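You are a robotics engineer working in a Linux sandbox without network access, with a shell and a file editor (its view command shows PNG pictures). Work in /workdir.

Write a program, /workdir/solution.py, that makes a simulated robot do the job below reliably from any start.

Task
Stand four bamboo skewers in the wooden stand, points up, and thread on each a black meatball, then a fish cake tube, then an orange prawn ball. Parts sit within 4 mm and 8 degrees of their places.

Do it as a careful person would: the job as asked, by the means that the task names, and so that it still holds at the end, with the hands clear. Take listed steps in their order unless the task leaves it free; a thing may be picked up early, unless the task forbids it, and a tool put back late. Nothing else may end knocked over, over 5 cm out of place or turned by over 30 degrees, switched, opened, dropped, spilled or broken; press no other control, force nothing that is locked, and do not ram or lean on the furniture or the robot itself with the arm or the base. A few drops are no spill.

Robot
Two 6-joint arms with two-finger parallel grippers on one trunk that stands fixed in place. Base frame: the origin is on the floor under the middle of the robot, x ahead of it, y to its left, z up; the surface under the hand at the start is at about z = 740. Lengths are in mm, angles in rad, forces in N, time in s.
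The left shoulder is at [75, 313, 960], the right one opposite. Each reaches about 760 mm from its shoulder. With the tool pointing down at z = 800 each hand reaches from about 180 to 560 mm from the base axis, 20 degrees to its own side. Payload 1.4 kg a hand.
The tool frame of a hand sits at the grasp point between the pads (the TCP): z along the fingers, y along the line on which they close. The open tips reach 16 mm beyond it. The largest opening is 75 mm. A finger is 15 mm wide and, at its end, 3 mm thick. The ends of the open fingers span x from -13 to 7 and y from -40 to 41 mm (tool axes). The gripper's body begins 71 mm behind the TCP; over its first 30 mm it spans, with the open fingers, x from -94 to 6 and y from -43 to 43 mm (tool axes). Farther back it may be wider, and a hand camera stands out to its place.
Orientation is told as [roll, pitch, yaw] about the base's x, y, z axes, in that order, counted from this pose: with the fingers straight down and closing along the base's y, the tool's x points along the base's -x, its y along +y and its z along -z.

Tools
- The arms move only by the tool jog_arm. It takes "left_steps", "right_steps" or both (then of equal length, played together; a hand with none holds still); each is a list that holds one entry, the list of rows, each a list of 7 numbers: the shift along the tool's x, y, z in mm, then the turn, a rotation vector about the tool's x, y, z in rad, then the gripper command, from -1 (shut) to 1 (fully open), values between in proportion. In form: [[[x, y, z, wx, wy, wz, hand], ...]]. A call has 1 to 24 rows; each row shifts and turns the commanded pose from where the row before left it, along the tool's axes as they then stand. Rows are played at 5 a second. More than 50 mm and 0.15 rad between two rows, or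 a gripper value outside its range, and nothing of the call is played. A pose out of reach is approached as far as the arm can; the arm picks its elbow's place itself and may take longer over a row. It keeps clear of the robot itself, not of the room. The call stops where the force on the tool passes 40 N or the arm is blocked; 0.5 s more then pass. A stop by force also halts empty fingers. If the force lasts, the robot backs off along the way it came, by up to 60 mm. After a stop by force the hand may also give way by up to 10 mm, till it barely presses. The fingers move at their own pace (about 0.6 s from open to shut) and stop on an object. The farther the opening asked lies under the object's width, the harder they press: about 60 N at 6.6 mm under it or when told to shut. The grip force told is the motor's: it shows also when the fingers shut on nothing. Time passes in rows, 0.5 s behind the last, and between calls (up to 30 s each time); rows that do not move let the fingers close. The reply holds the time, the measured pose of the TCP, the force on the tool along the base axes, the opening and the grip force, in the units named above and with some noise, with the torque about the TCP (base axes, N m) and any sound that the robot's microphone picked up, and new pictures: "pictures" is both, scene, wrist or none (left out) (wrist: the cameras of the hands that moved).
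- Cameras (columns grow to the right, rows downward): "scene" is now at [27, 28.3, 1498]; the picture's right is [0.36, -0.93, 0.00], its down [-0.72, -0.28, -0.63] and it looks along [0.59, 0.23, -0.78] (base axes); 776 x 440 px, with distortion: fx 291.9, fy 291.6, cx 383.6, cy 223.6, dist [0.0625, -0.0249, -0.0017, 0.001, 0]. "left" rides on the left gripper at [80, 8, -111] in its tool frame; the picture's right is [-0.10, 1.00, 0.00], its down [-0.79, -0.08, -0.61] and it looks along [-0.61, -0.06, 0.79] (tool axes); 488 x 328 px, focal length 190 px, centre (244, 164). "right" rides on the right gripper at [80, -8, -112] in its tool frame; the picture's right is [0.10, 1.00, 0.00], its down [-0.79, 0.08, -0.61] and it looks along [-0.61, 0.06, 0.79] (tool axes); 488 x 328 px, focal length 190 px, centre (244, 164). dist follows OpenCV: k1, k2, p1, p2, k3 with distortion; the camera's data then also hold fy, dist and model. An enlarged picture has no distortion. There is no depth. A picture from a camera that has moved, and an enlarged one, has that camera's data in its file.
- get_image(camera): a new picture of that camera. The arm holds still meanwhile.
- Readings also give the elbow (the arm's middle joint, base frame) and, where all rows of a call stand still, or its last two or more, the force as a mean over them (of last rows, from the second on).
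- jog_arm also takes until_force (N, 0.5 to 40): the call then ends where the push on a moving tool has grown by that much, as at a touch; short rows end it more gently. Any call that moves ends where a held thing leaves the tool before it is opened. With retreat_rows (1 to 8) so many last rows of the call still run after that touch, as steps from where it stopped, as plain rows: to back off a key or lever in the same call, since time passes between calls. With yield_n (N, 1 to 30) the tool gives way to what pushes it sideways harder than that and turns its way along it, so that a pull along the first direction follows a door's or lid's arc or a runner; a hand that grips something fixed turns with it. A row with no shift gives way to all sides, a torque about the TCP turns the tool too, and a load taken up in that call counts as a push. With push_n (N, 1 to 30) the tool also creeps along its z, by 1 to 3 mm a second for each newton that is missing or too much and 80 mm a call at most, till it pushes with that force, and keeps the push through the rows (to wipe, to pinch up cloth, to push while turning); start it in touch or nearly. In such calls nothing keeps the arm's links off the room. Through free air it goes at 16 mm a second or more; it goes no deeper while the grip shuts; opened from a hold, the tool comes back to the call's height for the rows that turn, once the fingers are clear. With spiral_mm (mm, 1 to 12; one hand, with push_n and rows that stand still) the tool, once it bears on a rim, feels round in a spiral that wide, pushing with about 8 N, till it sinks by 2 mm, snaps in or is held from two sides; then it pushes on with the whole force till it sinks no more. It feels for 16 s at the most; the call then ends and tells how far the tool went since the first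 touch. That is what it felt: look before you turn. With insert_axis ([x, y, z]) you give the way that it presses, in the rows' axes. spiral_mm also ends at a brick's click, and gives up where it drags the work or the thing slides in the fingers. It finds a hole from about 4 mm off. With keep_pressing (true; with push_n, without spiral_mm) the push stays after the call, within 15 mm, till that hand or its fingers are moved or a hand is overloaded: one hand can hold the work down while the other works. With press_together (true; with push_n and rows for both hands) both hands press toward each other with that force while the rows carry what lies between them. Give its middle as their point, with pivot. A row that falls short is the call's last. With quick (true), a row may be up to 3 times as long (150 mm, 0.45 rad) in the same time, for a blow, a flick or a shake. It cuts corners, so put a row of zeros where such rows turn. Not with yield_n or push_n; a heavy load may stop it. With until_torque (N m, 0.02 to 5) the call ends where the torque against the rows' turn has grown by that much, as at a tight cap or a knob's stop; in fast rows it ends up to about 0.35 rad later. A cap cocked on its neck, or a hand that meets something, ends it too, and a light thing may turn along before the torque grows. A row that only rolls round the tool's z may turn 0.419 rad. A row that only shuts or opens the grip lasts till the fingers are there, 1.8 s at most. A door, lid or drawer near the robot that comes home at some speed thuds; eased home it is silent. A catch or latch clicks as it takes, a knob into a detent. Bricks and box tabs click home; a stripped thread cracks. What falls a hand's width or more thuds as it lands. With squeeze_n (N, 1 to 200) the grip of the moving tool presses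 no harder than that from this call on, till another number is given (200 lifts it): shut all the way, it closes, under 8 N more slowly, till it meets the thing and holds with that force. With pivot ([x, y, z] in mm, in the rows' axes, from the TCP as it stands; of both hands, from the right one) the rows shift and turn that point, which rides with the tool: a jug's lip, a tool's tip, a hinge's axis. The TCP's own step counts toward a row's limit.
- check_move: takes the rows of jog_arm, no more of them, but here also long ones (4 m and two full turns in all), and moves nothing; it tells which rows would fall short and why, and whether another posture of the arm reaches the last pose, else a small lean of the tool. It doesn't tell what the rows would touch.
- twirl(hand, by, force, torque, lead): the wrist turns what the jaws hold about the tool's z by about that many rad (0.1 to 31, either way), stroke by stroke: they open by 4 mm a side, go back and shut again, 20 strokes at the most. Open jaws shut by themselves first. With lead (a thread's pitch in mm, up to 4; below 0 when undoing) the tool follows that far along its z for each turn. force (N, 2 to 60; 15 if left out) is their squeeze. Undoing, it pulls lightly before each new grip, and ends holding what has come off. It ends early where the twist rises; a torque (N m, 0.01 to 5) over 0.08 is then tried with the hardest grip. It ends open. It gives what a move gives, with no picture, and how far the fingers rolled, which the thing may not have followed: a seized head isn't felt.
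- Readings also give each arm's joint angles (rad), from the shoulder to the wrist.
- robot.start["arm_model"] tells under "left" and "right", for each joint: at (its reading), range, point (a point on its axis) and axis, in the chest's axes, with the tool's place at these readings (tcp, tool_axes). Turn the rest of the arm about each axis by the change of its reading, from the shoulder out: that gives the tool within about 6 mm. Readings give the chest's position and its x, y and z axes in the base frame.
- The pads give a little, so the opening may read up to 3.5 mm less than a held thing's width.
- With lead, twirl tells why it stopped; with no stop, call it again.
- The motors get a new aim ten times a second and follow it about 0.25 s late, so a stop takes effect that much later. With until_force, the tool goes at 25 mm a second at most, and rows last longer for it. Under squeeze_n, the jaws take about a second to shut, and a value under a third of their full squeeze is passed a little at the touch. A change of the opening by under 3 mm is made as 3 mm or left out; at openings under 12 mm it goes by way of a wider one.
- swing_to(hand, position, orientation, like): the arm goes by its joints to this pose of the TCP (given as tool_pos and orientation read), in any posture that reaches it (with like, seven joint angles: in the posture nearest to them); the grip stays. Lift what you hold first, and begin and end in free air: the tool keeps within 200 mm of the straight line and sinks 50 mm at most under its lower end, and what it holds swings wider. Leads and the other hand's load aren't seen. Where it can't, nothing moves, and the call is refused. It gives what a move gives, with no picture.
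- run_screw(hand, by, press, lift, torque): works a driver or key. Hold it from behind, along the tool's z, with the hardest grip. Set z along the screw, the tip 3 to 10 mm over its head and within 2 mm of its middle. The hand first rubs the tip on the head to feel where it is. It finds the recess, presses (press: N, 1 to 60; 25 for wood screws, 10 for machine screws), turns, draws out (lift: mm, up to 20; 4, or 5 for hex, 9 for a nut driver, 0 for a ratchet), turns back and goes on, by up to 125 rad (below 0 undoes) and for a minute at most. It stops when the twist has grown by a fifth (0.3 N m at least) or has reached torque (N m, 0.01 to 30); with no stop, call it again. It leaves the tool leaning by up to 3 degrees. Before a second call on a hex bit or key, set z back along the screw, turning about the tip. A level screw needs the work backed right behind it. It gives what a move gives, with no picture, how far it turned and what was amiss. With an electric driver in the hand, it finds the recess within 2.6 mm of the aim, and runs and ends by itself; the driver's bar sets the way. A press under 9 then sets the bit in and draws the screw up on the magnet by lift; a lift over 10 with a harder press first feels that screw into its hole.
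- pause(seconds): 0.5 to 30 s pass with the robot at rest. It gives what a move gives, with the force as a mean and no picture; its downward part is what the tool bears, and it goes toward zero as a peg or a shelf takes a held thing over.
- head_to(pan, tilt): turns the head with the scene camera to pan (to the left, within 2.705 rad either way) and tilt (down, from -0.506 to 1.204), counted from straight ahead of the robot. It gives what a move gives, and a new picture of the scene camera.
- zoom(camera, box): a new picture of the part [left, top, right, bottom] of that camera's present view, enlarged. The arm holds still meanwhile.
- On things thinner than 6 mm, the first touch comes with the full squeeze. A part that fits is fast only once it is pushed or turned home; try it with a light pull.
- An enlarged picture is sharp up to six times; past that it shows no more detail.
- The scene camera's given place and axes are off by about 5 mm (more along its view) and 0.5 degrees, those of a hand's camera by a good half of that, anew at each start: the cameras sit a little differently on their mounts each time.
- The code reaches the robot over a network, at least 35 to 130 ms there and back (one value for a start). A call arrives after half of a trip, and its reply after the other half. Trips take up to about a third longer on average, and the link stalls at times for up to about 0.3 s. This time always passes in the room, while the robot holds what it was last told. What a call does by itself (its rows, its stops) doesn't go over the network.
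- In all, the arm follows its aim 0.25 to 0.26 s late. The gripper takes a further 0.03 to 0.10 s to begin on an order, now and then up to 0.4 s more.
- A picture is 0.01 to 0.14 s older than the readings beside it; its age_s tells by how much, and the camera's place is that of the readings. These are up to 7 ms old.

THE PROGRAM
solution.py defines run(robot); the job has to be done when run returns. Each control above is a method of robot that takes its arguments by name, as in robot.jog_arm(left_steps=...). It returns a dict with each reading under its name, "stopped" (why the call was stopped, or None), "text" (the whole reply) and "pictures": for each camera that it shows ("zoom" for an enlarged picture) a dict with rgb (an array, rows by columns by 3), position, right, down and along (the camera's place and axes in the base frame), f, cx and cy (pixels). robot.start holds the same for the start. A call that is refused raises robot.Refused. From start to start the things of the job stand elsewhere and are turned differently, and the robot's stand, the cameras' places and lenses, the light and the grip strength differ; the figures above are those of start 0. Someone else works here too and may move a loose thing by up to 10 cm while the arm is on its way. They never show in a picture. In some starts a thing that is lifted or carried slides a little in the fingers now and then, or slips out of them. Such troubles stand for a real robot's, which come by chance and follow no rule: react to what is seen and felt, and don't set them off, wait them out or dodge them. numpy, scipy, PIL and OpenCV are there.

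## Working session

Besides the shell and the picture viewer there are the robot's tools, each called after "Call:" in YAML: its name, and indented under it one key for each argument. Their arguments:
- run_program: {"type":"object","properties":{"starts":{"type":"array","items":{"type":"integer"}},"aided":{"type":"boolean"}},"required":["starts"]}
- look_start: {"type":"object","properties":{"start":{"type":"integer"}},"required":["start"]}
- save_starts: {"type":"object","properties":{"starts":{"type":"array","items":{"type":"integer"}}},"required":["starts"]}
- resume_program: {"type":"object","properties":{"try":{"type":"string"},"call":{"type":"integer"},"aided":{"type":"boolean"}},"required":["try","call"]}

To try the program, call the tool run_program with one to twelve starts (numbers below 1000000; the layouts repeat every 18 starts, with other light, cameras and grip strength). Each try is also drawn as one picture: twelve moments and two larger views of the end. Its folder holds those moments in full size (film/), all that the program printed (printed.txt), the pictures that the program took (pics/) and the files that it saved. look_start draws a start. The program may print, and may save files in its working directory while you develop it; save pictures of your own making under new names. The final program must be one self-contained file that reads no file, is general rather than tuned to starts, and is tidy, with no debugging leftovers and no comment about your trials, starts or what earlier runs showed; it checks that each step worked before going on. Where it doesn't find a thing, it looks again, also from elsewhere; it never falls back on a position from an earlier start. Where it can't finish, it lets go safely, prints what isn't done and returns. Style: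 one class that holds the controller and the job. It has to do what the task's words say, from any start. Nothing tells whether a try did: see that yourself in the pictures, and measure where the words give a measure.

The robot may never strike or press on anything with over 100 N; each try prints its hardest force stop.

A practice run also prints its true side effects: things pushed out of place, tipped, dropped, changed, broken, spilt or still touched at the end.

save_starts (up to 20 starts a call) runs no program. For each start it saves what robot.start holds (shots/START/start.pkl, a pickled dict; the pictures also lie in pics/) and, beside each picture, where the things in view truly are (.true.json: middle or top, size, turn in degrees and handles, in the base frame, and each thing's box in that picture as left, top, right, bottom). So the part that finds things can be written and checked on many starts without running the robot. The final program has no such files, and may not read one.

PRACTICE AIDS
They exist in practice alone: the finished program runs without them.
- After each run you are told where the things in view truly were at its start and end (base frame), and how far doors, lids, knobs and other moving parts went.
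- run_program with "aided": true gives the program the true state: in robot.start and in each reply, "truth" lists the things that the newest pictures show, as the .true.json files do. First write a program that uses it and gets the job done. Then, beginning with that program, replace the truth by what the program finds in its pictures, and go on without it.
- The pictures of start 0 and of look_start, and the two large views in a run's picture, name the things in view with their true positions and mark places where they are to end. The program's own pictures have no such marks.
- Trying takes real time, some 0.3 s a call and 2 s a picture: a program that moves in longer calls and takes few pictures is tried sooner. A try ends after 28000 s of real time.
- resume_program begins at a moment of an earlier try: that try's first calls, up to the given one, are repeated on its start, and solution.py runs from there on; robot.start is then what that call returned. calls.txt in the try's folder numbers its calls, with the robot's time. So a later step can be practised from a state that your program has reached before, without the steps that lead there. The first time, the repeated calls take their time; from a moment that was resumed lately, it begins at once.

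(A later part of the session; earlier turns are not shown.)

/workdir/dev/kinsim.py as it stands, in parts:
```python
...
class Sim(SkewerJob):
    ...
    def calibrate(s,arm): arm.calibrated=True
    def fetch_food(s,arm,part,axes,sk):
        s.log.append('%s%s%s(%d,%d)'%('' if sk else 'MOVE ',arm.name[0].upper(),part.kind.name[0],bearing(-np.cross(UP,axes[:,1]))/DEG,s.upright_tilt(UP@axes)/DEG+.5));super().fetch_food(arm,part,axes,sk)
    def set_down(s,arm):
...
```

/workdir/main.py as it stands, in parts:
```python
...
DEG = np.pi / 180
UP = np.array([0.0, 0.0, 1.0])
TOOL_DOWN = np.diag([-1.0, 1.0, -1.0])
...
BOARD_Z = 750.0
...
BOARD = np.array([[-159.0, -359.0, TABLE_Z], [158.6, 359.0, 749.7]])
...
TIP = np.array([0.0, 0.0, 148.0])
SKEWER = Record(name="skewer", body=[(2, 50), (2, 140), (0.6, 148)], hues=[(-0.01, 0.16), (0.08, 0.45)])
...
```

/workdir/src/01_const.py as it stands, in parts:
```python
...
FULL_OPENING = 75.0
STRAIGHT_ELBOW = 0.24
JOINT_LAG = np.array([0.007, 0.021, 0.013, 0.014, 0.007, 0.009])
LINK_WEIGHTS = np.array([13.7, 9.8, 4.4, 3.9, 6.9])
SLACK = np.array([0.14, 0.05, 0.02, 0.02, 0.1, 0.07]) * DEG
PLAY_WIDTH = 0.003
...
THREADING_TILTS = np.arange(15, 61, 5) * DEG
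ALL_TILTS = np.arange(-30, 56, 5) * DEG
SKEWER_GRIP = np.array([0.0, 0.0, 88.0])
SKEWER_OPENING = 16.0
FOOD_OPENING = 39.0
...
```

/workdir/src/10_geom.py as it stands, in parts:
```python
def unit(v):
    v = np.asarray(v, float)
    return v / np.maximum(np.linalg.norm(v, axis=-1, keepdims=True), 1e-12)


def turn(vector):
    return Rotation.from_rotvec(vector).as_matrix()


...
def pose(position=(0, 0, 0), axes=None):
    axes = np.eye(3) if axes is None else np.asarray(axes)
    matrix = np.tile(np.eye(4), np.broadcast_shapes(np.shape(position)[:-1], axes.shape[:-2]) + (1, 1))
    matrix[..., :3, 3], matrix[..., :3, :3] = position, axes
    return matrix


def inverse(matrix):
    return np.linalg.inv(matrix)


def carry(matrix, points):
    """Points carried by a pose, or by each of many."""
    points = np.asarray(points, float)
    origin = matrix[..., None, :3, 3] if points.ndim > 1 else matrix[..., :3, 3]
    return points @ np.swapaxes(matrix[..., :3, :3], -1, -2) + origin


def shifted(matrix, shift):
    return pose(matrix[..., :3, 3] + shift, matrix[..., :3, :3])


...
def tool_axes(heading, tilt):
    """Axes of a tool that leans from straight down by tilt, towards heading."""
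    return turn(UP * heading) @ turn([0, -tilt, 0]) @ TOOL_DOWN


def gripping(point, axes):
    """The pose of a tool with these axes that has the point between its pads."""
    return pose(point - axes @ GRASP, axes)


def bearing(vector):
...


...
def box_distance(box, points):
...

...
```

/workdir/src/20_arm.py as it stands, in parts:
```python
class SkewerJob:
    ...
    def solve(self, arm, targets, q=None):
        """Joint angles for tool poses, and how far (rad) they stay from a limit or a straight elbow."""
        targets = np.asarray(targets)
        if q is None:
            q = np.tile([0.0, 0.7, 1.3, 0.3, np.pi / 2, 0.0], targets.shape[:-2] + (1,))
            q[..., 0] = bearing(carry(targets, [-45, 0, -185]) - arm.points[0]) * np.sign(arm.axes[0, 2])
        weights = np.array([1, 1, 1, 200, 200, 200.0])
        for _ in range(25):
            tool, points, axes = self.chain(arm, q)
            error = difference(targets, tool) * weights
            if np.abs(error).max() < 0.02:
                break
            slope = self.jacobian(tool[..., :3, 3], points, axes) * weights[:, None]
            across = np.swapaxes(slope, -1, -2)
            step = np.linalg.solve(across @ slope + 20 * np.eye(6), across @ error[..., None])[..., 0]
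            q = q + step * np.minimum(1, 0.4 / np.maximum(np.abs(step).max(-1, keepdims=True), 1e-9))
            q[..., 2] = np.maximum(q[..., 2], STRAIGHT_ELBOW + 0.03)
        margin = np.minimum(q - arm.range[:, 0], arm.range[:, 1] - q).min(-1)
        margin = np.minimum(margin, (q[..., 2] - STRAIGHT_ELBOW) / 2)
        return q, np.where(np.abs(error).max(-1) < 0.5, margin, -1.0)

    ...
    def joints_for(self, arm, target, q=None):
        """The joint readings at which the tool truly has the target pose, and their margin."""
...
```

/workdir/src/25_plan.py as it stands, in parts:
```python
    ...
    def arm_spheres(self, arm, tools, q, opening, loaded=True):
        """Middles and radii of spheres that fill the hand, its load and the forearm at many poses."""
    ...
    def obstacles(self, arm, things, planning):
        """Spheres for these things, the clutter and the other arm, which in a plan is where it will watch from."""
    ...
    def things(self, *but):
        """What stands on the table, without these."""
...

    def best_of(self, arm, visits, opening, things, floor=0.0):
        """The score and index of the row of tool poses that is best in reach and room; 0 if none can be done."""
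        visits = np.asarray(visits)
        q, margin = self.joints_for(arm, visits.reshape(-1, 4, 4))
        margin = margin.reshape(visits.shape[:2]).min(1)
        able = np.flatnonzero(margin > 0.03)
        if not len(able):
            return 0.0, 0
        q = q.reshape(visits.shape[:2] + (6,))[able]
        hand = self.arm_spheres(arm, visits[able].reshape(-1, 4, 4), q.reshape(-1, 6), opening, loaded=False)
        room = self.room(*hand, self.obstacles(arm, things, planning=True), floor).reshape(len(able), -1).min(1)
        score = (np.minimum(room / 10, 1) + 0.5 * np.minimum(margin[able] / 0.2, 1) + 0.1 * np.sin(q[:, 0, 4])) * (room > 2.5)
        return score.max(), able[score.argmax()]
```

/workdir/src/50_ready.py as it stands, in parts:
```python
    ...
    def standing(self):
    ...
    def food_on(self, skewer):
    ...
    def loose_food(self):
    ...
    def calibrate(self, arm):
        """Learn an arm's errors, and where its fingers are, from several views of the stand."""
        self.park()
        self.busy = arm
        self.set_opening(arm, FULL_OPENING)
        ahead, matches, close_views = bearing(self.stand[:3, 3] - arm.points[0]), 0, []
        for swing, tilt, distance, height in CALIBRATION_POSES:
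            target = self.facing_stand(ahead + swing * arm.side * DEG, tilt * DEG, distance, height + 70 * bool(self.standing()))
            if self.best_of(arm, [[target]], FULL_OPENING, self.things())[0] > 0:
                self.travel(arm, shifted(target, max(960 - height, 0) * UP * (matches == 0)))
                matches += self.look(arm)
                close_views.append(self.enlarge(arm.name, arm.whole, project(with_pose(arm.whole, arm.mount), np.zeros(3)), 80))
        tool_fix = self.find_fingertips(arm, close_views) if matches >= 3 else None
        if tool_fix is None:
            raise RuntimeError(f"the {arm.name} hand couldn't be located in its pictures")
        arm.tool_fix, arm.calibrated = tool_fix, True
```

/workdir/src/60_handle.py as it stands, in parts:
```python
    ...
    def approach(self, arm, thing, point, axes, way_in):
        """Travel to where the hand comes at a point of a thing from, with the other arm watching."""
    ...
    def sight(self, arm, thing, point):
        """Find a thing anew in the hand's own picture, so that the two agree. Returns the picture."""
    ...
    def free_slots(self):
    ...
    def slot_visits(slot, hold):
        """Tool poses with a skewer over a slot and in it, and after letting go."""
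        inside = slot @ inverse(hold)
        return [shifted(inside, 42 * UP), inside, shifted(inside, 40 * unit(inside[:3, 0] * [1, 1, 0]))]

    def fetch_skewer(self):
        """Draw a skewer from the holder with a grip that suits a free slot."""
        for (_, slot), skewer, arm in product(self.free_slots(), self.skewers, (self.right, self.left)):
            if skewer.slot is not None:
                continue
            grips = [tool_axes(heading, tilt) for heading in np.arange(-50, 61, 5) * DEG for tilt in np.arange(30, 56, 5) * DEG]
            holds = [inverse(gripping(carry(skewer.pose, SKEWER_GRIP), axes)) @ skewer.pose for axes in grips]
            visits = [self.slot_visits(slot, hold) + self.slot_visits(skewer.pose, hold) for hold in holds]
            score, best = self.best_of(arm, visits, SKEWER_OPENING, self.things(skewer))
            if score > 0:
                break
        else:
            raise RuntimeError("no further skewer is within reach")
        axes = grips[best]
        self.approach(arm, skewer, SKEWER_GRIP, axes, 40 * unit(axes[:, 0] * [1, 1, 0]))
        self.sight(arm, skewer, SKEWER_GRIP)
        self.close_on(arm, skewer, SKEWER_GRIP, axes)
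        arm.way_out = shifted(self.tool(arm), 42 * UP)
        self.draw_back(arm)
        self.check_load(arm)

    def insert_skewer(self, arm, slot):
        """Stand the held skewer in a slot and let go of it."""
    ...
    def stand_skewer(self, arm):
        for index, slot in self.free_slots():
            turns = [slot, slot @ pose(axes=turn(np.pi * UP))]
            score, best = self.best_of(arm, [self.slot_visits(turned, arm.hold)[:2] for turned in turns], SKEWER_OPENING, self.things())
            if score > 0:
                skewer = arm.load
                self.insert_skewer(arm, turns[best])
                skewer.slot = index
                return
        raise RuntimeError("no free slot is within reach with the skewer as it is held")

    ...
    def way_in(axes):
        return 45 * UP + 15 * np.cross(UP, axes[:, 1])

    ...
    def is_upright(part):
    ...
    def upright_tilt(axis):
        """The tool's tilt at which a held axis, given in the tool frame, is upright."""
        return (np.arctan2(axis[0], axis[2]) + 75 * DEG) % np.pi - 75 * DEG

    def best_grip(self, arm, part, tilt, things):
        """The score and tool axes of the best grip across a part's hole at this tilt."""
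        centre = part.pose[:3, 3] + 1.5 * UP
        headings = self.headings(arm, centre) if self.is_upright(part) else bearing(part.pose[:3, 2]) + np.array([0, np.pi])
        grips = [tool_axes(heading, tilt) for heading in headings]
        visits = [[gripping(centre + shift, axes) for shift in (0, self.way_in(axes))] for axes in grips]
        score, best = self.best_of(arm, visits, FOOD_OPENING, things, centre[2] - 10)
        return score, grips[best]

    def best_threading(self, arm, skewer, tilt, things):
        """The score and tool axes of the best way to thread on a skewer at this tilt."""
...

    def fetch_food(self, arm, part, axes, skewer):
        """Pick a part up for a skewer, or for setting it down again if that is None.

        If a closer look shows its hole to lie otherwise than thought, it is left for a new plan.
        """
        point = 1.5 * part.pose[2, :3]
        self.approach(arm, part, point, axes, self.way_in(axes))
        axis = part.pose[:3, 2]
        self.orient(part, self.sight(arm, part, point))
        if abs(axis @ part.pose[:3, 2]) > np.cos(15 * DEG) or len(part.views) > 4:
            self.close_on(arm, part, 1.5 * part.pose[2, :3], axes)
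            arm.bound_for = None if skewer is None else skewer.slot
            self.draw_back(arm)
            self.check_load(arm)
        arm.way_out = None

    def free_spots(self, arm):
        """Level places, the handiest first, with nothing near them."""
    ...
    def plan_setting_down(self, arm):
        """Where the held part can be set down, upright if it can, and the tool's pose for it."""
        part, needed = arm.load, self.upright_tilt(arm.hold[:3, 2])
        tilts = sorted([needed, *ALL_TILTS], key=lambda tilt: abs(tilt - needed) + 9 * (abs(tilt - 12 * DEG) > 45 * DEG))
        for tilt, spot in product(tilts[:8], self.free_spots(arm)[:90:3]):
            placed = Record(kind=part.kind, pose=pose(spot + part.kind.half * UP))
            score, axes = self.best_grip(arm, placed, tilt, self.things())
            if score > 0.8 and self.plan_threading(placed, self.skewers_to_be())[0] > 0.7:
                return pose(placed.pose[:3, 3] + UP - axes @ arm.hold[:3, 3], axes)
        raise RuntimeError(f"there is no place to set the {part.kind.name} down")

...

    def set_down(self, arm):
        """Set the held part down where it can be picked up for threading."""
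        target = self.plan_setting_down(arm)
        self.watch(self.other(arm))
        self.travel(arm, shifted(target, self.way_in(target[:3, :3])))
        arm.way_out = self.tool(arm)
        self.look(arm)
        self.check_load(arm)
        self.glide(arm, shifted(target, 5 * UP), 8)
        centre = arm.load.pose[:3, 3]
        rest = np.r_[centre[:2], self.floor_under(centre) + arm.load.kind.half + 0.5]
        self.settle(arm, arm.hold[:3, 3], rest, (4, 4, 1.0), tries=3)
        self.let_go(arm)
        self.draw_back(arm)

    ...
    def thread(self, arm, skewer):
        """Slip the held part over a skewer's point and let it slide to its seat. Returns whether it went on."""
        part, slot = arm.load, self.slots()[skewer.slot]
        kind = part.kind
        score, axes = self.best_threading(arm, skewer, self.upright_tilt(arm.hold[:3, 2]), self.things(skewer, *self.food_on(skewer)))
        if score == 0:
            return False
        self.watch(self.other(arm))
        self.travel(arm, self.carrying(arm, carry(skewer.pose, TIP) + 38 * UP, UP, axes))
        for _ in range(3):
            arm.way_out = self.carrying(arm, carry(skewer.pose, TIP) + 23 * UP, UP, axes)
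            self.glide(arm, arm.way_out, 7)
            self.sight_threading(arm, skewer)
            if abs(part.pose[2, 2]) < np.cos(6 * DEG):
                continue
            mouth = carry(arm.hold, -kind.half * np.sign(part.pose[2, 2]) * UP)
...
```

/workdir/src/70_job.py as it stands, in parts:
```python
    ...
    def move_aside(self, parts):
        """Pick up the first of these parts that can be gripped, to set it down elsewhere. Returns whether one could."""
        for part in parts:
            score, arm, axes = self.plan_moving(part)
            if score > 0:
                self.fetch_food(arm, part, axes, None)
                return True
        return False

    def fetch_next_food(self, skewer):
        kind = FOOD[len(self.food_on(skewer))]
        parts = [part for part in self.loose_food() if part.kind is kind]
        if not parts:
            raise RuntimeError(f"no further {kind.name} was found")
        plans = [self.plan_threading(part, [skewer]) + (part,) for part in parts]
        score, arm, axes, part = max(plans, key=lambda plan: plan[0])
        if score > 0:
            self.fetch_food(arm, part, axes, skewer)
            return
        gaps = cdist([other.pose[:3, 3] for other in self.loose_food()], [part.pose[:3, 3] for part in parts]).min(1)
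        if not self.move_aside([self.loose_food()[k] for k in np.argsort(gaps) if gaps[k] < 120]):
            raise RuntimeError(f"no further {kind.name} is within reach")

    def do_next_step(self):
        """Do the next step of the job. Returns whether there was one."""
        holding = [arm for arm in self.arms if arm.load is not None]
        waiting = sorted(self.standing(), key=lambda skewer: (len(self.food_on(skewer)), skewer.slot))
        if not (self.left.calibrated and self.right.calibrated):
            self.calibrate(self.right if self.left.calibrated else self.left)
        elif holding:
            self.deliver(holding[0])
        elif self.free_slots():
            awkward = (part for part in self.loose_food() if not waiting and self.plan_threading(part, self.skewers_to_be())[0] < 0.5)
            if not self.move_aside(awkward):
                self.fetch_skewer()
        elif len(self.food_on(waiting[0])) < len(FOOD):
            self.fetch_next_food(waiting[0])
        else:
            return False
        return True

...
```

```bash
cd /workdir && python3 - <<'EOF'
s=open('src/25_plan.py').read()
a=s.index('    def best_of(')
s=s[:a]+'''    def rate(self, arm, visits, opening, things, floor=0.0):
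        """How good each of many choices is in reach and room, or 0 where it can't be done.

        visits is a list of tool poses that a choice needs, each an array over the choices.
        """
        choices, visits = visits[0].shape[:-2], np.reshape(visits, (len(visits), -1, 4, 4))
        score = np.zeros(visits.shape[1])
        able = np.flatnonzero(np.all(np.linalg.norm(carry(visits, WRIST) - arm.points[1], axis=-1) < WRIST_REACH, 0))
        if len(able):
            q, margin = self.joints_for(arm, visits[:, able].reshape(-1, 4, 4))
            margin = margin.reshape(len(visits), -1).min(0)
            q, able, margin = q.reshape(len(visits), -1, 6)[:, margin > 0.03], able[margin > 0.03], margin[margin > 0.03]
        if len(able):
            hand = self.arm_spheres(arm, visits[:, able].reshape(-1, 4, 4), q.reshape(-1, 6), opening, loaded=False)
            room = self.room(*hand, self.obstacles(arm, things, planning=True), floor).reshape(len(visits), -1).min(0)
            score[able] = (np.minimum(room / 10, 1) + np.minimum(2.5 * margin, 0.5) + 0.1 * np.sin(q[0, :, 4])) * (room > 2.5)
        return score.reshape(choices)
'''
open('src/25_plan.py','w').write(s)
s=open('src/20_arm.py').read()
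s=s.replace("carry(targets, [-45, 0, -185])","carry(targets, WRIST)")
open('src/20_arm.py','w').write(s)
s=open('src/01_const.py').read()
s=s.replace("STRAIGHT_ELBOW = 0.24\n","STRAIGHT_ELBOW = 0.24\nWRIST = np.array([-45.0, 0.0, -185.0])\nWRIST_REACH = 600.0\n")
open('src/01_const.py','w').write(s)
s=open('src/10_geom.py').read()
s=s.replace('''    """Axes of a tool that leans from straight down by tilt, towards heading."""
    return turn(UP * heading) @ turn([0, -tilt, 0]) @ TOOL_DOWN
''','''    """Axes of a tool that leans from straight down by tilt, towards heading; of arrays, by tilt and then heading."""
    lean = turn(np.multiply.outer(tilt, [0, -1, 0])) @ TOOL_DOWN
    return turn(np.multiply.outer(heading, UP)) @ (lean[:, None] if np.ndim(tilt) else lean)
''')
open('src/10_geom.py','w').write(s)
s=open('src/50_ready.py').read()
s=s.replace("if self.best_of(arm, [[target]], FULL_OPENING, self.things())[0] > 0:","if self.rate(arm, [target], FULL_OPENING, self.things()) > 0:")
open('src/50_ready.py','w').write(s)
s=open('src/60_handle.py').read()
s=s.replace("return [shifted(inside, 42 * UP), inside, shifted(inside, 40 * unit(inside[:3, 0] * [1, 1, 0]))]","return [shifted(inside, 42 * UP), inside, shifted(inside, 40 * np.cross(UP, inside[..., :3, 1]))]")
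a=s.index("        for (_, slot), skewer, arm in product(self.free_slots()"); b=s.index("        self.sight(arm, skewer, SKEWER_GRIP)")
s=s[:a]+'''        grips = tool_axes(np.arange(-50, 61, 5) * DEG, np.arange(30, 56, 5) * DEG).reshape(-1, 3, 3)
        waiting = [skewer for skewer in self.skewers if skewer.slot is None]
        for (_, slot), skewer, arm in product(self.free_slots(), waiting, (self.right, self.left)):
            holds = inverse(gripping(carry(skewer.pose, SKEWER_GRIP), grips)) @ skewer.pose
            visits = self.slot_visits(slot, holds) + self.slot_visits(skewer.pose, holds)
            scores = self.rate(arm, visits, SKEWER_OPENING, self.things(skewer))
            if scores.max() > 0:
                break
        else:
            raise RuntimeError("no further skewer is within reach")
        axes = grips[scores.argmax()]
        self.approach(arm, skewer, SKEWER_GRIP, axes, 40 * np.cross(UP, axes[:, 1]))
'''+s[b:]
s=s.replace('''            turns = [slot, slot @ pose(axes=turn(np.pi * UP))]
            score, best = self.best_of(arm, [self.slot_visits(turned, arm.hold)[:2] for turned in turns], SKEWER_OPENING, self.things())
            if score > 0:
                skewer = arm.load
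                self.insert_skewer(arm, turns[best])
''','''            either_way = slot @ pose(axes=turn([0 * UP, np.pi * UP]))
            scores = self.rate(arm, self.slot_visits(either_way, arm.hold), SKEWER_OPENING, self.things())
            if scores.max() > 0:
                skewer = arm.load
                self.insert_skewer(arm, either_way[scores.argmax()])
''')
s=s.replace("return 45 * UP + 15 * np.cross(UP, axes[:, 1])","return 45 * UP + 15 * np.cross(UP, axes[..., 1])")
s=s.replace("return (np.arctan2(axis[0], axis[2]) + 75 * DEG) % np.pi - 75 * DEG","return (np.arctan2(axis[..., 0], axis[..., 2]) + 75 * DEG) % np.pi - 75 * DEG")
a=s.index("    def best_grip("); b=s.index("    def fetch_food(")
s=s[:a]+'''    def rate_grips(self, arm, part, tilts, things):
        """Scores and tool axes of the grips across a part's hole, by tilt and heading."""
        centre = part.pose[:3, 3] + 1.5 * UP
        headings = self.headings(arm, centre) if self.is_upright(part) else bearing(part.pose[:3, 2]) + np.array([0, np.pi])
        grips = tool_axes(headings, tilts)
        visits = [gripping(centre, grips), gripping(centre + self.way_in(grips), grips)]
        return self.rate(arm, visits, FOOD_OPENING, things, centre[2] - 10), grips

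    def rate_threading(self, arm, skewer, tilts):
        """Scores and tool axes of the ways to thread on a skewer, by tilt and heading."""
        tip = carry(skewer.pose, TIP)
        grips = tool_axes(self.headings(arm, tip)[3:-3], tilts)
        visits = [gripping(tip + height * UP, grips) for height in (38, -42)]
        return self.rate(arm, visits, FOOD_OPENING, self.things(skewer, *self.food_on(skewer))), grips

    def rests_flat(self, part):
        """Whether a part stands upright, and not propped against the board's edge."""
        gap = box_distance(BOARD, carry(inverse(self.board), part.pose[:3, 3]))
        return self.is_upright(part) and (part.pose[2, 3] > BOARD_Z + 8 or gap > part.kind.radius + 1.2)

    def skewers_to_be(self):
        return self.standing() + [Record(kind=SKEWER, pose=slot, slot=index) for index, slot in self.free_slots()]

    def threading_scores(self, skewers):
        """For each arm and tilt, how well it can thread on the hardest of these skewers."""
        return [np.min([self.rate_threading(arm, skewer, THREADING_TILTS)[0].max(1) for skewer in skewers], 0) for arm in self.arms]

    def plan_threading(self, part, threading_scores):
        """The best arm and grip for threading a part, with all skewers standing. Its score is 0 if there is none."""
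        best = Record(score=0.0)
        for arm, limits in zip(self.arms, threading_scores):
            tilts = THREADING_TILTS[limits > 0]
            if len(tilts) and self.rests_flat(part):
                scores, grips = self.rate_grips(arm, part, tilts, self.things(part) + self.skewers_to_be())
                scores = np.minimum(scores, limits[limits > 0, None]) + 0.05 * scores
                scores *= 1 - 0.2 * np.abs(tilts[:, None] - 35 * DEG) + 0.1 * (arm is self.busy)
                if scores.max() > best.score:
                    best = Record(score=scores.max(), arm=arm, part=part, axes=grips.reshape(-1, 3, 3)[scores.argmax()])
        return best

    def plan_moving(self, part):
        """The best arm and grip for setting a part down upright elsewhere. Its score is 0 if there is none."""
        best = Record(score=0.0)
        for arm in self.arms:
            scores, grips = self.rate_grips(arm, part, ALL_TILTS, self.things(part))
            needed = self.upright_tilt(part.pose[:3, 2] @ grips)
            scores *= np.exp(-np.maximum(np.abs(needed - 15 * DEG) - 30 * DEG, 0) / (15 * DEG))
            if scores.max() > best.score:
                best = Record(score=scores.max(), arm=arm, part=part, axes=grips.reshape(-1, 3, 3)[scores.argmax()])
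        return best

'''+s[b:]
s=s.replace("    def fetch_food(self, arm, part, axes, skewer):","    def fetch_food(self, plan, skewer):")
s=s.replace("        point = 1.5 * part.pose[2, :3]\n        self.approach(","        arm, part, axes = plan.arm, plan.part, plan.axes\n        point = 1.5 * part.pose[2, :3]\n        self.approach(")
a=s.index("        for tilt, spot in product(tilts[:8]"); b=s.index("    def set_down(")
s=s[:a]+'''        threading_scores = self.threading_scores(self.skewers_to_be())
        for tilt, spot in product(tilts[:8], self.free_spots(arm)[:120:4]):
            placed = Record(kind=part.kind, pose=pose(spot + part.kind.half * UP))
            scores, grips = self.rate_grips(arm, placed, tilt, self.things())
            if scores.max() > 0.8 and self.plan_threading(placed, threading_scores).score > 0.8:
                axes = grips[scores.argmax()]
                return pose(placed.pose[:3, 3] + UP - axes @ arm.hold[:3, 3], axes)
        raise RuntimeError(f"there is no place to set the {part.kind.name} down")

'''+s[b:]
s=s.replace('''        score, axes = self.best_threading(arm, skewer, self.upright_tilt(arm.hold[:3, 2]), self.things(skewer, *self.food_on(skewer)))
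        if score == 0:
            return False
''','''        scores, grips = self.rate_threading(arm, skewer, self.upright_tilt(arm.hold[:3, 2]))
        if scores.max() == 0:
            return False
        axes = grips[scores.argmax()]
''')
open('src/60_handle.py','w').write(s)
s=open('src/70_job.py').read()
s=s.replace('''            score, arm, axes = self.plan_moving(part)
            if score > 0:
                self.fetch_food(arm, part, axes, None)
''','''            plan = self.plan_moving(part)
            if plan.score > 0:
                self.fetch_food(plan, None)
''')
s=s.replace('''        plans = [self.plan_threading(part, [skewer]) + (part,) for part in parts]
        score, arm, axes, part = max(plans, key=lambda plan: plan[0])
        if score > 0:
            self.fetch_food(arm, part, axes, skewer)
''','''        threading_scores = self.threading_scores([skewer])
        plan = max((self.plan_threading(part, threading_scores) for part in parts), key=lambda plan: plan.score)
        if plan.score > 0:
            self.fetch_food(plan, skewer)
''')
s=s.replace('''            awkward = (part for part in self.loose_food() if not waiting and self.plan_threading(part, self.skewers_to_be())[0] < 0.5)
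            if not self.move_aside(awkward):
''','''            if waiting or not self.move_aside(self.awkward_food()):
''')
s=s.replace('''    def fetch_next_food(''','''    def awkward_food(self):
        """The parts that couldn't be threaded from where they lie once the skewers stand."""
        threading_scores = self.threading_scores(self.skewers_to_be())
        return (part for part in self.loose_food() if self.plan_threading(part, threading_scores).score < 0.8)

    def fetch_next_food(''')
open('src/70_job.py','w').write(s)
s=open('dev/kinsim.py').read()
s=s.replace("    def fetch_food(s,arm,part,axes,sk):\n","    def fetch_food(s,plan,sk):\n        arm,part,axes=plan.arm,plan.part,plan.axes\n").replace("super().fetch_food(arm,part,axes,sk)","super().fetch_food(plan,sk)")
open('dev/kinsim.py','w').write(s)
EOF
dev/build.sh; export OMP_NUM_THREADS=1 OPENBLAS_NUM_THREADS=1; (timeout 550 python3 dev/kinsim.py 0 1 2 3 4 5 6 7 8 > /tmp/a.txt 2>&1 &) ; timeout 550 python3 dev/kinsim.py 9 10 11 12 13 14 15 16 17 > /tmp/b.txt 2>&1; sleep 20; cat /tmp/a.txt /tmp/b.txt
```

```text
0 17s y0 110 n 12 MOVE Rp(5,20) down(313,49,lean 0) Lm(0,35) Lm(15,35) Lm(14,35) Lm(24,35) Lf(-6,35) Lf(8,35) Lf(15,35) Lf(-23,35) Lp(-44,35) Rp(30,50) Rp(12,40) Rp(3,30)
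1 5s y0 60 n 10 Rm(59,50) Lm(-12,35) Lm(14,35) ERR no further meatball was found
2 8s y0 60 n 11 Lm(7,35) Lm(-3,35) Lm(7,35) Lm(0,35) Lf(1,35) Lf(-23,50) Lf(-26,50) ERR no further fish cake tube was found
3 6s y0 60 n 10 Rm(49,50) Rm(73,55) ERR the right arm finds no free way to [391. 293. 812.]
4 19s y0 -40 n 12 MOVE Lm(-3,20) down(352,-19,lean 0) Rm(51,35) Rm(43,35) Rm(33,50) Lm(-4,45) Lf(-4,35) Lf(0,35) Lf(-25,35) Rf(21,35) Rp(5,35) Rp(21,35) Rp(14,35) Rp(8,35)
5 15s y0 60 n 12 MOVE Lm(38,-14) down(292,-59,lean 0) Rm(45,50) Lm(6,35) Lm(-3,35) Lm(3,35) Lf(8,35) Lf(-1,35) Lf(-65,40) Lf(-47,45) Lp(-47,35) Lp(-42,35) Lp(-95,50) ERR the left arm finds no free way to [ 344. -165.  803.]
6 5s y0 60 n 12 Rm(58,50) ERR the right arm finds no free way to [405. 256. 813.]
7 14s y0 60 n 12 MOVE Lm(-3,20) down(472,221,lean 0) Rm(56,50) Lm(-10,35) Lm(9,35) Lm(12,35) Lf(-1,35) Lf(-3,35) Lf(6,35) Lf(-38,50) Lp(-48,35) Lp(-63,50) ERR the left arm finds no free way to [ 469. -204.  813.]
8 7s y0 60 n 11 Rm(55,50) Lm(1,35) Lm(2,35) Lm(-12,35) Lf(4,35) Lf(-62,45) Lf(-8,50) ERR no further fish cake tube was found
9 12s y0 -40 n 12 MOVE Rp(0,-14) down(352,19,lean 0) Rm(62,35) Rm(80,55) ERR the right arm finds no free way to [395. 199. 812.]
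10 9s y0 60 n 10 MOVE Lm(38,-9) down(292,-59,lean 0) Rm(45,50) Lm(1,35) Lm(5,35) ERR no further meatball was found
11 12s y0 60 n 12 MOVE Rp(0,25) down(293,59,lean 0) MOVE Lm(38,-14) down(292,-59,lean 0) Rm(45,50) Rm(55,40) Rm(87,50) ERR the right arm finds no free way to [359. 269. 803.]
12 16s y0 60 n 12 MOVE Lm(38,-4) down(352,-19,lean 0) MOVE Rp(16,-9) down(292,59,lean 0) Rm(43,50) Rm(57,40) Lm(4,35) Lm(9,35) Lf(9,35) Lf(-63,35) Lf(1,35) Lf(-50,45) Lp(-45,35) Lp(-62,35) ERR the left arm finds no free way to [ 422. -125.  814.]
13 9s y0 110 n 10 Lm(16,35) Lm(-8,35) Lm(8,35) Lm(-1,35) Lf(-7,35) Lf(2,40) ERR no further fish cake tube was found
14 15s y0 -40 n 12 MOVE Rp(0,20) down(289,58,lean 0) MOVE Lm(0,25) down(293,-59,lean 0) MOVE Rp(16,-14) down(472,-201,lean 0) Rm(46,35) Rm(45,35) Rm(93,40) ERR the right arm finds no free way to [353. 145. 804.]
15 14s y0 -40 n 12 MOVE Lm(5,45) down(450,121,lean 0) Rm(47,30) Rm(6,40) Rm(46,40) Rm(-4,30) Rf(68,45) Lf(-20,35) Lf(0,35) Lf(-11,45) Lp(-52,35) Lp(-55,40) Rp(-2,35) Rp(12,35)
16 11s y0 -40 n 12 MOVE Lm(-130,45) down(349,-18,lean 0) MOVE Rp(16,50) down(469,-201,lean 0) Rm(52,35) Rm(44,35) Rm(80,35) ERR the right arm finds no free way to [353. 121. 804.]
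17 17s y0 60 n 12 MOVE Rp(14,45) down(349,18,lean 0) MOVE Rp(0,45) down(289,58,lean 0) Rm(54,50) Rm(57,40) Lm(0,35) Lm(4,35) Lf(-1,35) Lf(-13,35) Lf(6,35) Lf(-51,45) Lp(-44,35) Lp(-46,35) Lp(-79,35) ERR the left arm finds no free way to [339. -92. 804.]
```

```bash
cd /workdir && ls -la . src dev && cat dev/build.sh && wc -l src/*.py && cat src/00_head.py src/01_const.py
```

```text
.:
total 224
drwxr-xr-x  9 agent agent  4096 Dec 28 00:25 .
drwxr-xr-x 22 root  root   4096 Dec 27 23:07 ..
drwxr-xr-x  2 agent agent  4096 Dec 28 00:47 __pycache__
drwxr-xr-x  2 agent agent  4096 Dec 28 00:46 dev
-rw-r--r--  1 agent agent 91406 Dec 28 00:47 main.py
drwxr-xr-x  2 agent agent  4096 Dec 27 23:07 pics
drwxr-xr-x 17 agent agent  4096 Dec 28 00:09 runs
drwxr-xr-x 20 agent agent  4096 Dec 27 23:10 shots
-rw-r--r--  1 agent agent 91406 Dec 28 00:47 solution.py
drwxr-xr-x  2 agent agent  4096 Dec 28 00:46 src
drwxr-xr-x  3 agent agent  4096 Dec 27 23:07 start0
-rw-r--r--  1 agent agent   646 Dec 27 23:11 survey.py

dev:
total 72
drwxr-xr-x 2 agent agent 4096 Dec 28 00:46 .
drwxr-xr-x 9 agent agent 4096 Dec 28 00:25 ..
-rw-r--r-- 1 agent agent 2514 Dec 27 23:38 ba.py
-rw-r--r-- 1 agent agent 2099 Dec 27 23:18 base.py
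-rwxr-xr-x 1 agent agent  154 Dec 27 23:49 build.sh
-rw-r--r-- 1 agent agent 1053 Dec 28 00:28 fake.py
-rw-r--r-- 1 agent agent 2549 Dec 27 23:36 fitk.py
-rw-r--r-- 1 agent agent 1685 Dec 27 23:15 kin.py
-rw-r--r-- 1 agent agent 2937 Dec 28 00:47 kinsim.py
-rw-r--r-- 1 agent agent 1426 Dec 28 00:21 kp.py
-rw-r--r-- 1 agent agent  640 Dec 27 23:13 mont.py
-rw-r--r-- 1 agent agent 3299 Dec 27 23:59 p1.py
-rw-r--r-- 1 agent agent 9730 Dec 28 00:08 p2.py
-rw-r--r-- 1 agent agent 2820 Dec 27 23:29 pnp.py
-rw-r--r-- 1 agent agent 3090 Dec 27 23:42 pnp2.py
-rw-r--r-- 1 agent agent 3729 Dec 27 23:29 vis.py

src:
total 116
drwxr-xr-x 2 agent agent  4096 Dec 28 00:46 .
drwxr-xr-x 9 agent agent  4096 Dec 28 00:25 ..
-rw-r--r-- 1 agent agent  2713 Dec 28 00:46 00_head.py
-rw-r--r-- 1 agent agent  2216 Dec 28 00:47 01_const.py
-rw-r--r-- 1 agent agent 10539 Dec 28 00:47 10_geom.py
-rw-r--r-- 1 agent agent 12040 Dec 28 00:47 20_arm.py
-rw-r--r-- 1 agent agent  7403 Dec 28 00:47 25_plan.py
-rw-r--r-- 1 agent agent 15636 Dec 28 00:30 30_see.py
-rw-r--r-- 1 agent agent  5620 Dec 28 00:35 40_things.py
-rw-r--r-- 1 agent agent  8339 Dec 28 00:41 45_survey.py
-rw-r--r-- 1 agent agent  5314 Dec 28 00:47 50_ready.py
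-rw-r--r-- 1 agent agent 17915 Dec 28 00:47 60_handle.py
-rw-r--r-- 1 agent agent  3671 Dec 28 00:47 70_job.py
#!/bin/bash
# build.sh [extra files appended]
cd /workdir; cat src/[0-9]*.py > main.py; cat main.py "$@" > solution.py; python3 -m py_compile solution.py
   53 src/00_head.py
   48 src/01_const.py
  264 src/10_geom.py
  227 src/20_arm.py
  119 src/25_plan.py
  266 src/30_see.py
   92 src/40_things.py
  134 src/45_survey.py
  104 src/50_ready.py
  335 src/60_handle.py
   87 src/70_job.py
 1729 total
"""Stand four skewers in the wooden stand and thread a meatball, a tube and a prawn ball on each.

Lengths are in mm and angles in rad; poses are 4 x 4 matrices in the base frame.
The arm's readings are several degrees off, so every hand picture is matched to the edges of
the stand, holder and board, and a Kalman filter learns each arm's errors from the matches.
"""
from functools import partial
from itertools import product
from types import SimpleNamespace as Record

import cv2
import numpy as np
from scipy.ndimage import map_coordinates, maximum_filter1d
from scipy.spatial.distance import cdist
from scipy.spatial.transform import Rotation

DEG = np.pi / 180
UP = np.array([0.0, 0.0, 1.0])
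TOOL_DOWN = np.diag([-1.0, 1.0, -1.0])
JOINTS = [0, 1, 3, 4, 5, 6]

# The kit. Boxes are (low corner, high corner) about their own middle, with z over the floor.
TABLE_Z = 740.0
BOARD_Z = 750.0
STAND = np.array([[-44.9, -115.0, 751.9], [44.9, 115.0, 787.5]])
LABEL = np.array([[-37.15, -50.25, 788.15], [-18.85, 50.25, 788.15]])
HOLDER = np.array([[-14.0, -79.8, 750.3], [14.0, 79.8, 785.7]])
BOARD = np.array([[-159.0, -359.0, TABLE_Z], [158.6, 359.0, 749.7]])
BOARD_FROM_HOLDER = np.array([-110.0, 240.2, 0.0])
STAND_SLOTS = (75.0, 25.0, -25.0, -75.0)
HOLDER_SLOTS = (-59.8, -19.8, 20.2, 60.2)
CARD = np.array([[180.0, -260.0, TABLE_Z], [300.0, 260.0, 1080.0]])

# A skewer, along its z from the foot: a flat paddle that is wide along y, then the round shaft.
# Round bodies are rows of (radius, z); hues are the ranges of what the function hues gives.
HOLDER_FLOOR = 760.0
STAND_FLOOR = 762.0
PADDLE = np.array([[-2.0, -5.5, 0.0], [2.0, 5.5, 50.0]])
TIP = np.array([0.0, 0.0, 148.0])
SKEWER = Record(name="skewer", body=[(2, 50), (2, 140), (0.6, 148)], hues=[(-0.01, 0.16), (0.08, 0.45)])

# The food in the order of threading; its hole runs along z, and seat is its height on the skewer.
# tint holds the ranges of the median hues and of the median brightness against the surroundings.
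BALL = [(13.25 * np.sin(a), 13.25 * np.cos(a)) for a in np.linspace(20, 160, 15) * DEG]
MEATBALL = Record(name="meatball", body=BALL, radius=13.25, half=12.5, seat=62.0,
                  hues=[(-0.06, 0.06), (-0.08, 0.08)], tint=[(-0.05, 0.06), (-0.06, 0.07), (0.0, 0.55)])
TUBE = Record(name="fish cake tube", body=[(9.3, 13), (10.8, 11), (10.8, -11), (9.3, -13)], radius=10.8, half=13.0, seat=87.5,
              hues=[(-0.02, 0.3), (0.02, 0.4)], tint=[(0.02, 0.13), (0.035, 0.16), (0.35, 1.5)])
PRAWN = Record(name="prawn ball", body=BALL, radius=13.25, half=12.5, seat=113.0,
               hues=[(0.1, 0.45), (0.12, 0.7)], tint=[(0.15, 0.4), (0.18, 0.6), (0.25, 1.5)])
FOOD = (MEATBALL, TUBE, PRAWN)
TUBE_BORE = 5.0

# The arms.
FULL_OPENING = 75.0
STRAIGHT_ELBOW = 0.24
WRIST = np.array([-45.0, 0.0, -185.0])
WRIST_REACH = 600.0
JOINT_LAG = np.array([0.007, 0.021, 0.013, 0.014, 0.007, 0.009])
LINK_WEIGHTS = np.array([13.7, 9.8, 4.4, 3.9, 6.9])
SLACK = np.array([0.14, 0.05, 0.02, 0.02, 0.1, 0.07]) * DEG
PLAY_WIDTH = 0.003

# An arm's errors, six of each: joint offsets, sag per N m, gear slack, the shoulder's pose,
# what is left at the present place, and the camera's mount.
LOCAL = slice(24, 30)
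ERROR_MEAN = np.r_[np.zeros(12), -SLACK, np.zeros(18)]
ERROR_SPREAD = np.r_[np.array([1.2, 1.2, 1.2, 2.2, 2.5, 4.0]) * DEG,
                     np.array([0.01, 0.08, 0.1, 0.4, 1.2, 0.3]) * DEG,
                     np.full(6, 0.04 * DEG),
                     8, 8, 8, np.array([0.7, 1.3, 0.7]) * DEG,
                     0.45, 0.45, 0.4, np.full(3, 0.08 * DEG),
                     3, 3, 3, np.full(3, 0.35 * DEG)]

SCENE_SPREAD = np.r_[5, 5, 8, np.full(3, 0.5 * DEG)]
MOUNT_SPREAD = np.r_[4, 4, 4, np.full(3, 0.3 * DEG)]

# The hand in its tool frame. A finger is told by rows of z, front x, back x and thickness.
FINGER = np.array([[15.5, -6, 5, 2.4], [-12, -31, 6, 6.5], [-32, -50, 7, 14.5], [-43, -62, 7.5, 19],
                   [-52, -90, 8, 23], [-66, -94, 8, 24]])
FINGERTIP = np.array([4.3, 1.6, 14.9])
PALM = np.array([[-94.0, -46.0, -92.0], [8.0, 46.0, -63.0]])
GRASP = np.array([-1.0, 0.0, 7.5])
PROFILE_STEP = 0.1
MAP_STEP = 2.0
TABLE_MAP = ((-400, 190), (-640, 640))
DIRECTIONS = np.array([[np.sqrt(1 - z * z) * np.cos(2.39996 * k), np.sqrt(1 - z * z) * np.sin(2.39996 * k), z]
                       for k, z in enumerate((np.arange(3000) + 0.5) / 3000)])

# Rows of swing and tilt (degrees), distance from the stand's middle, and height.
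CALIBRATION_POSES = ((0, 15, 110, 960), (0, 40, 130, 900), (-20, 25, 90, 900), (25, 30, 90, 890),
                     (0, 48, 70, 880), (0, 10, 100, 870))
THREADING_TILTS = np.arange(15, 61, 5) * DEG
ALL_TILTS = np.arange(-30, 56, 5) * DEG
SKEWER_GRIP = np.array([0.0, 0.0, 88.0])
SKEWER_OPENING = 16.0
FOOD_OPENING = 39.0
SKEWER_SQUEEZE = 15.0
FOOD_SQUEEZE = 4.0
LEAN_PIVOT = np.array([0.0, 0.0, 12.0])
LEAN_SPREAD = np.diag([0.6, 0.6, 0.8, 2 * DEG, 2 * DEG, 1 * DEG])
```

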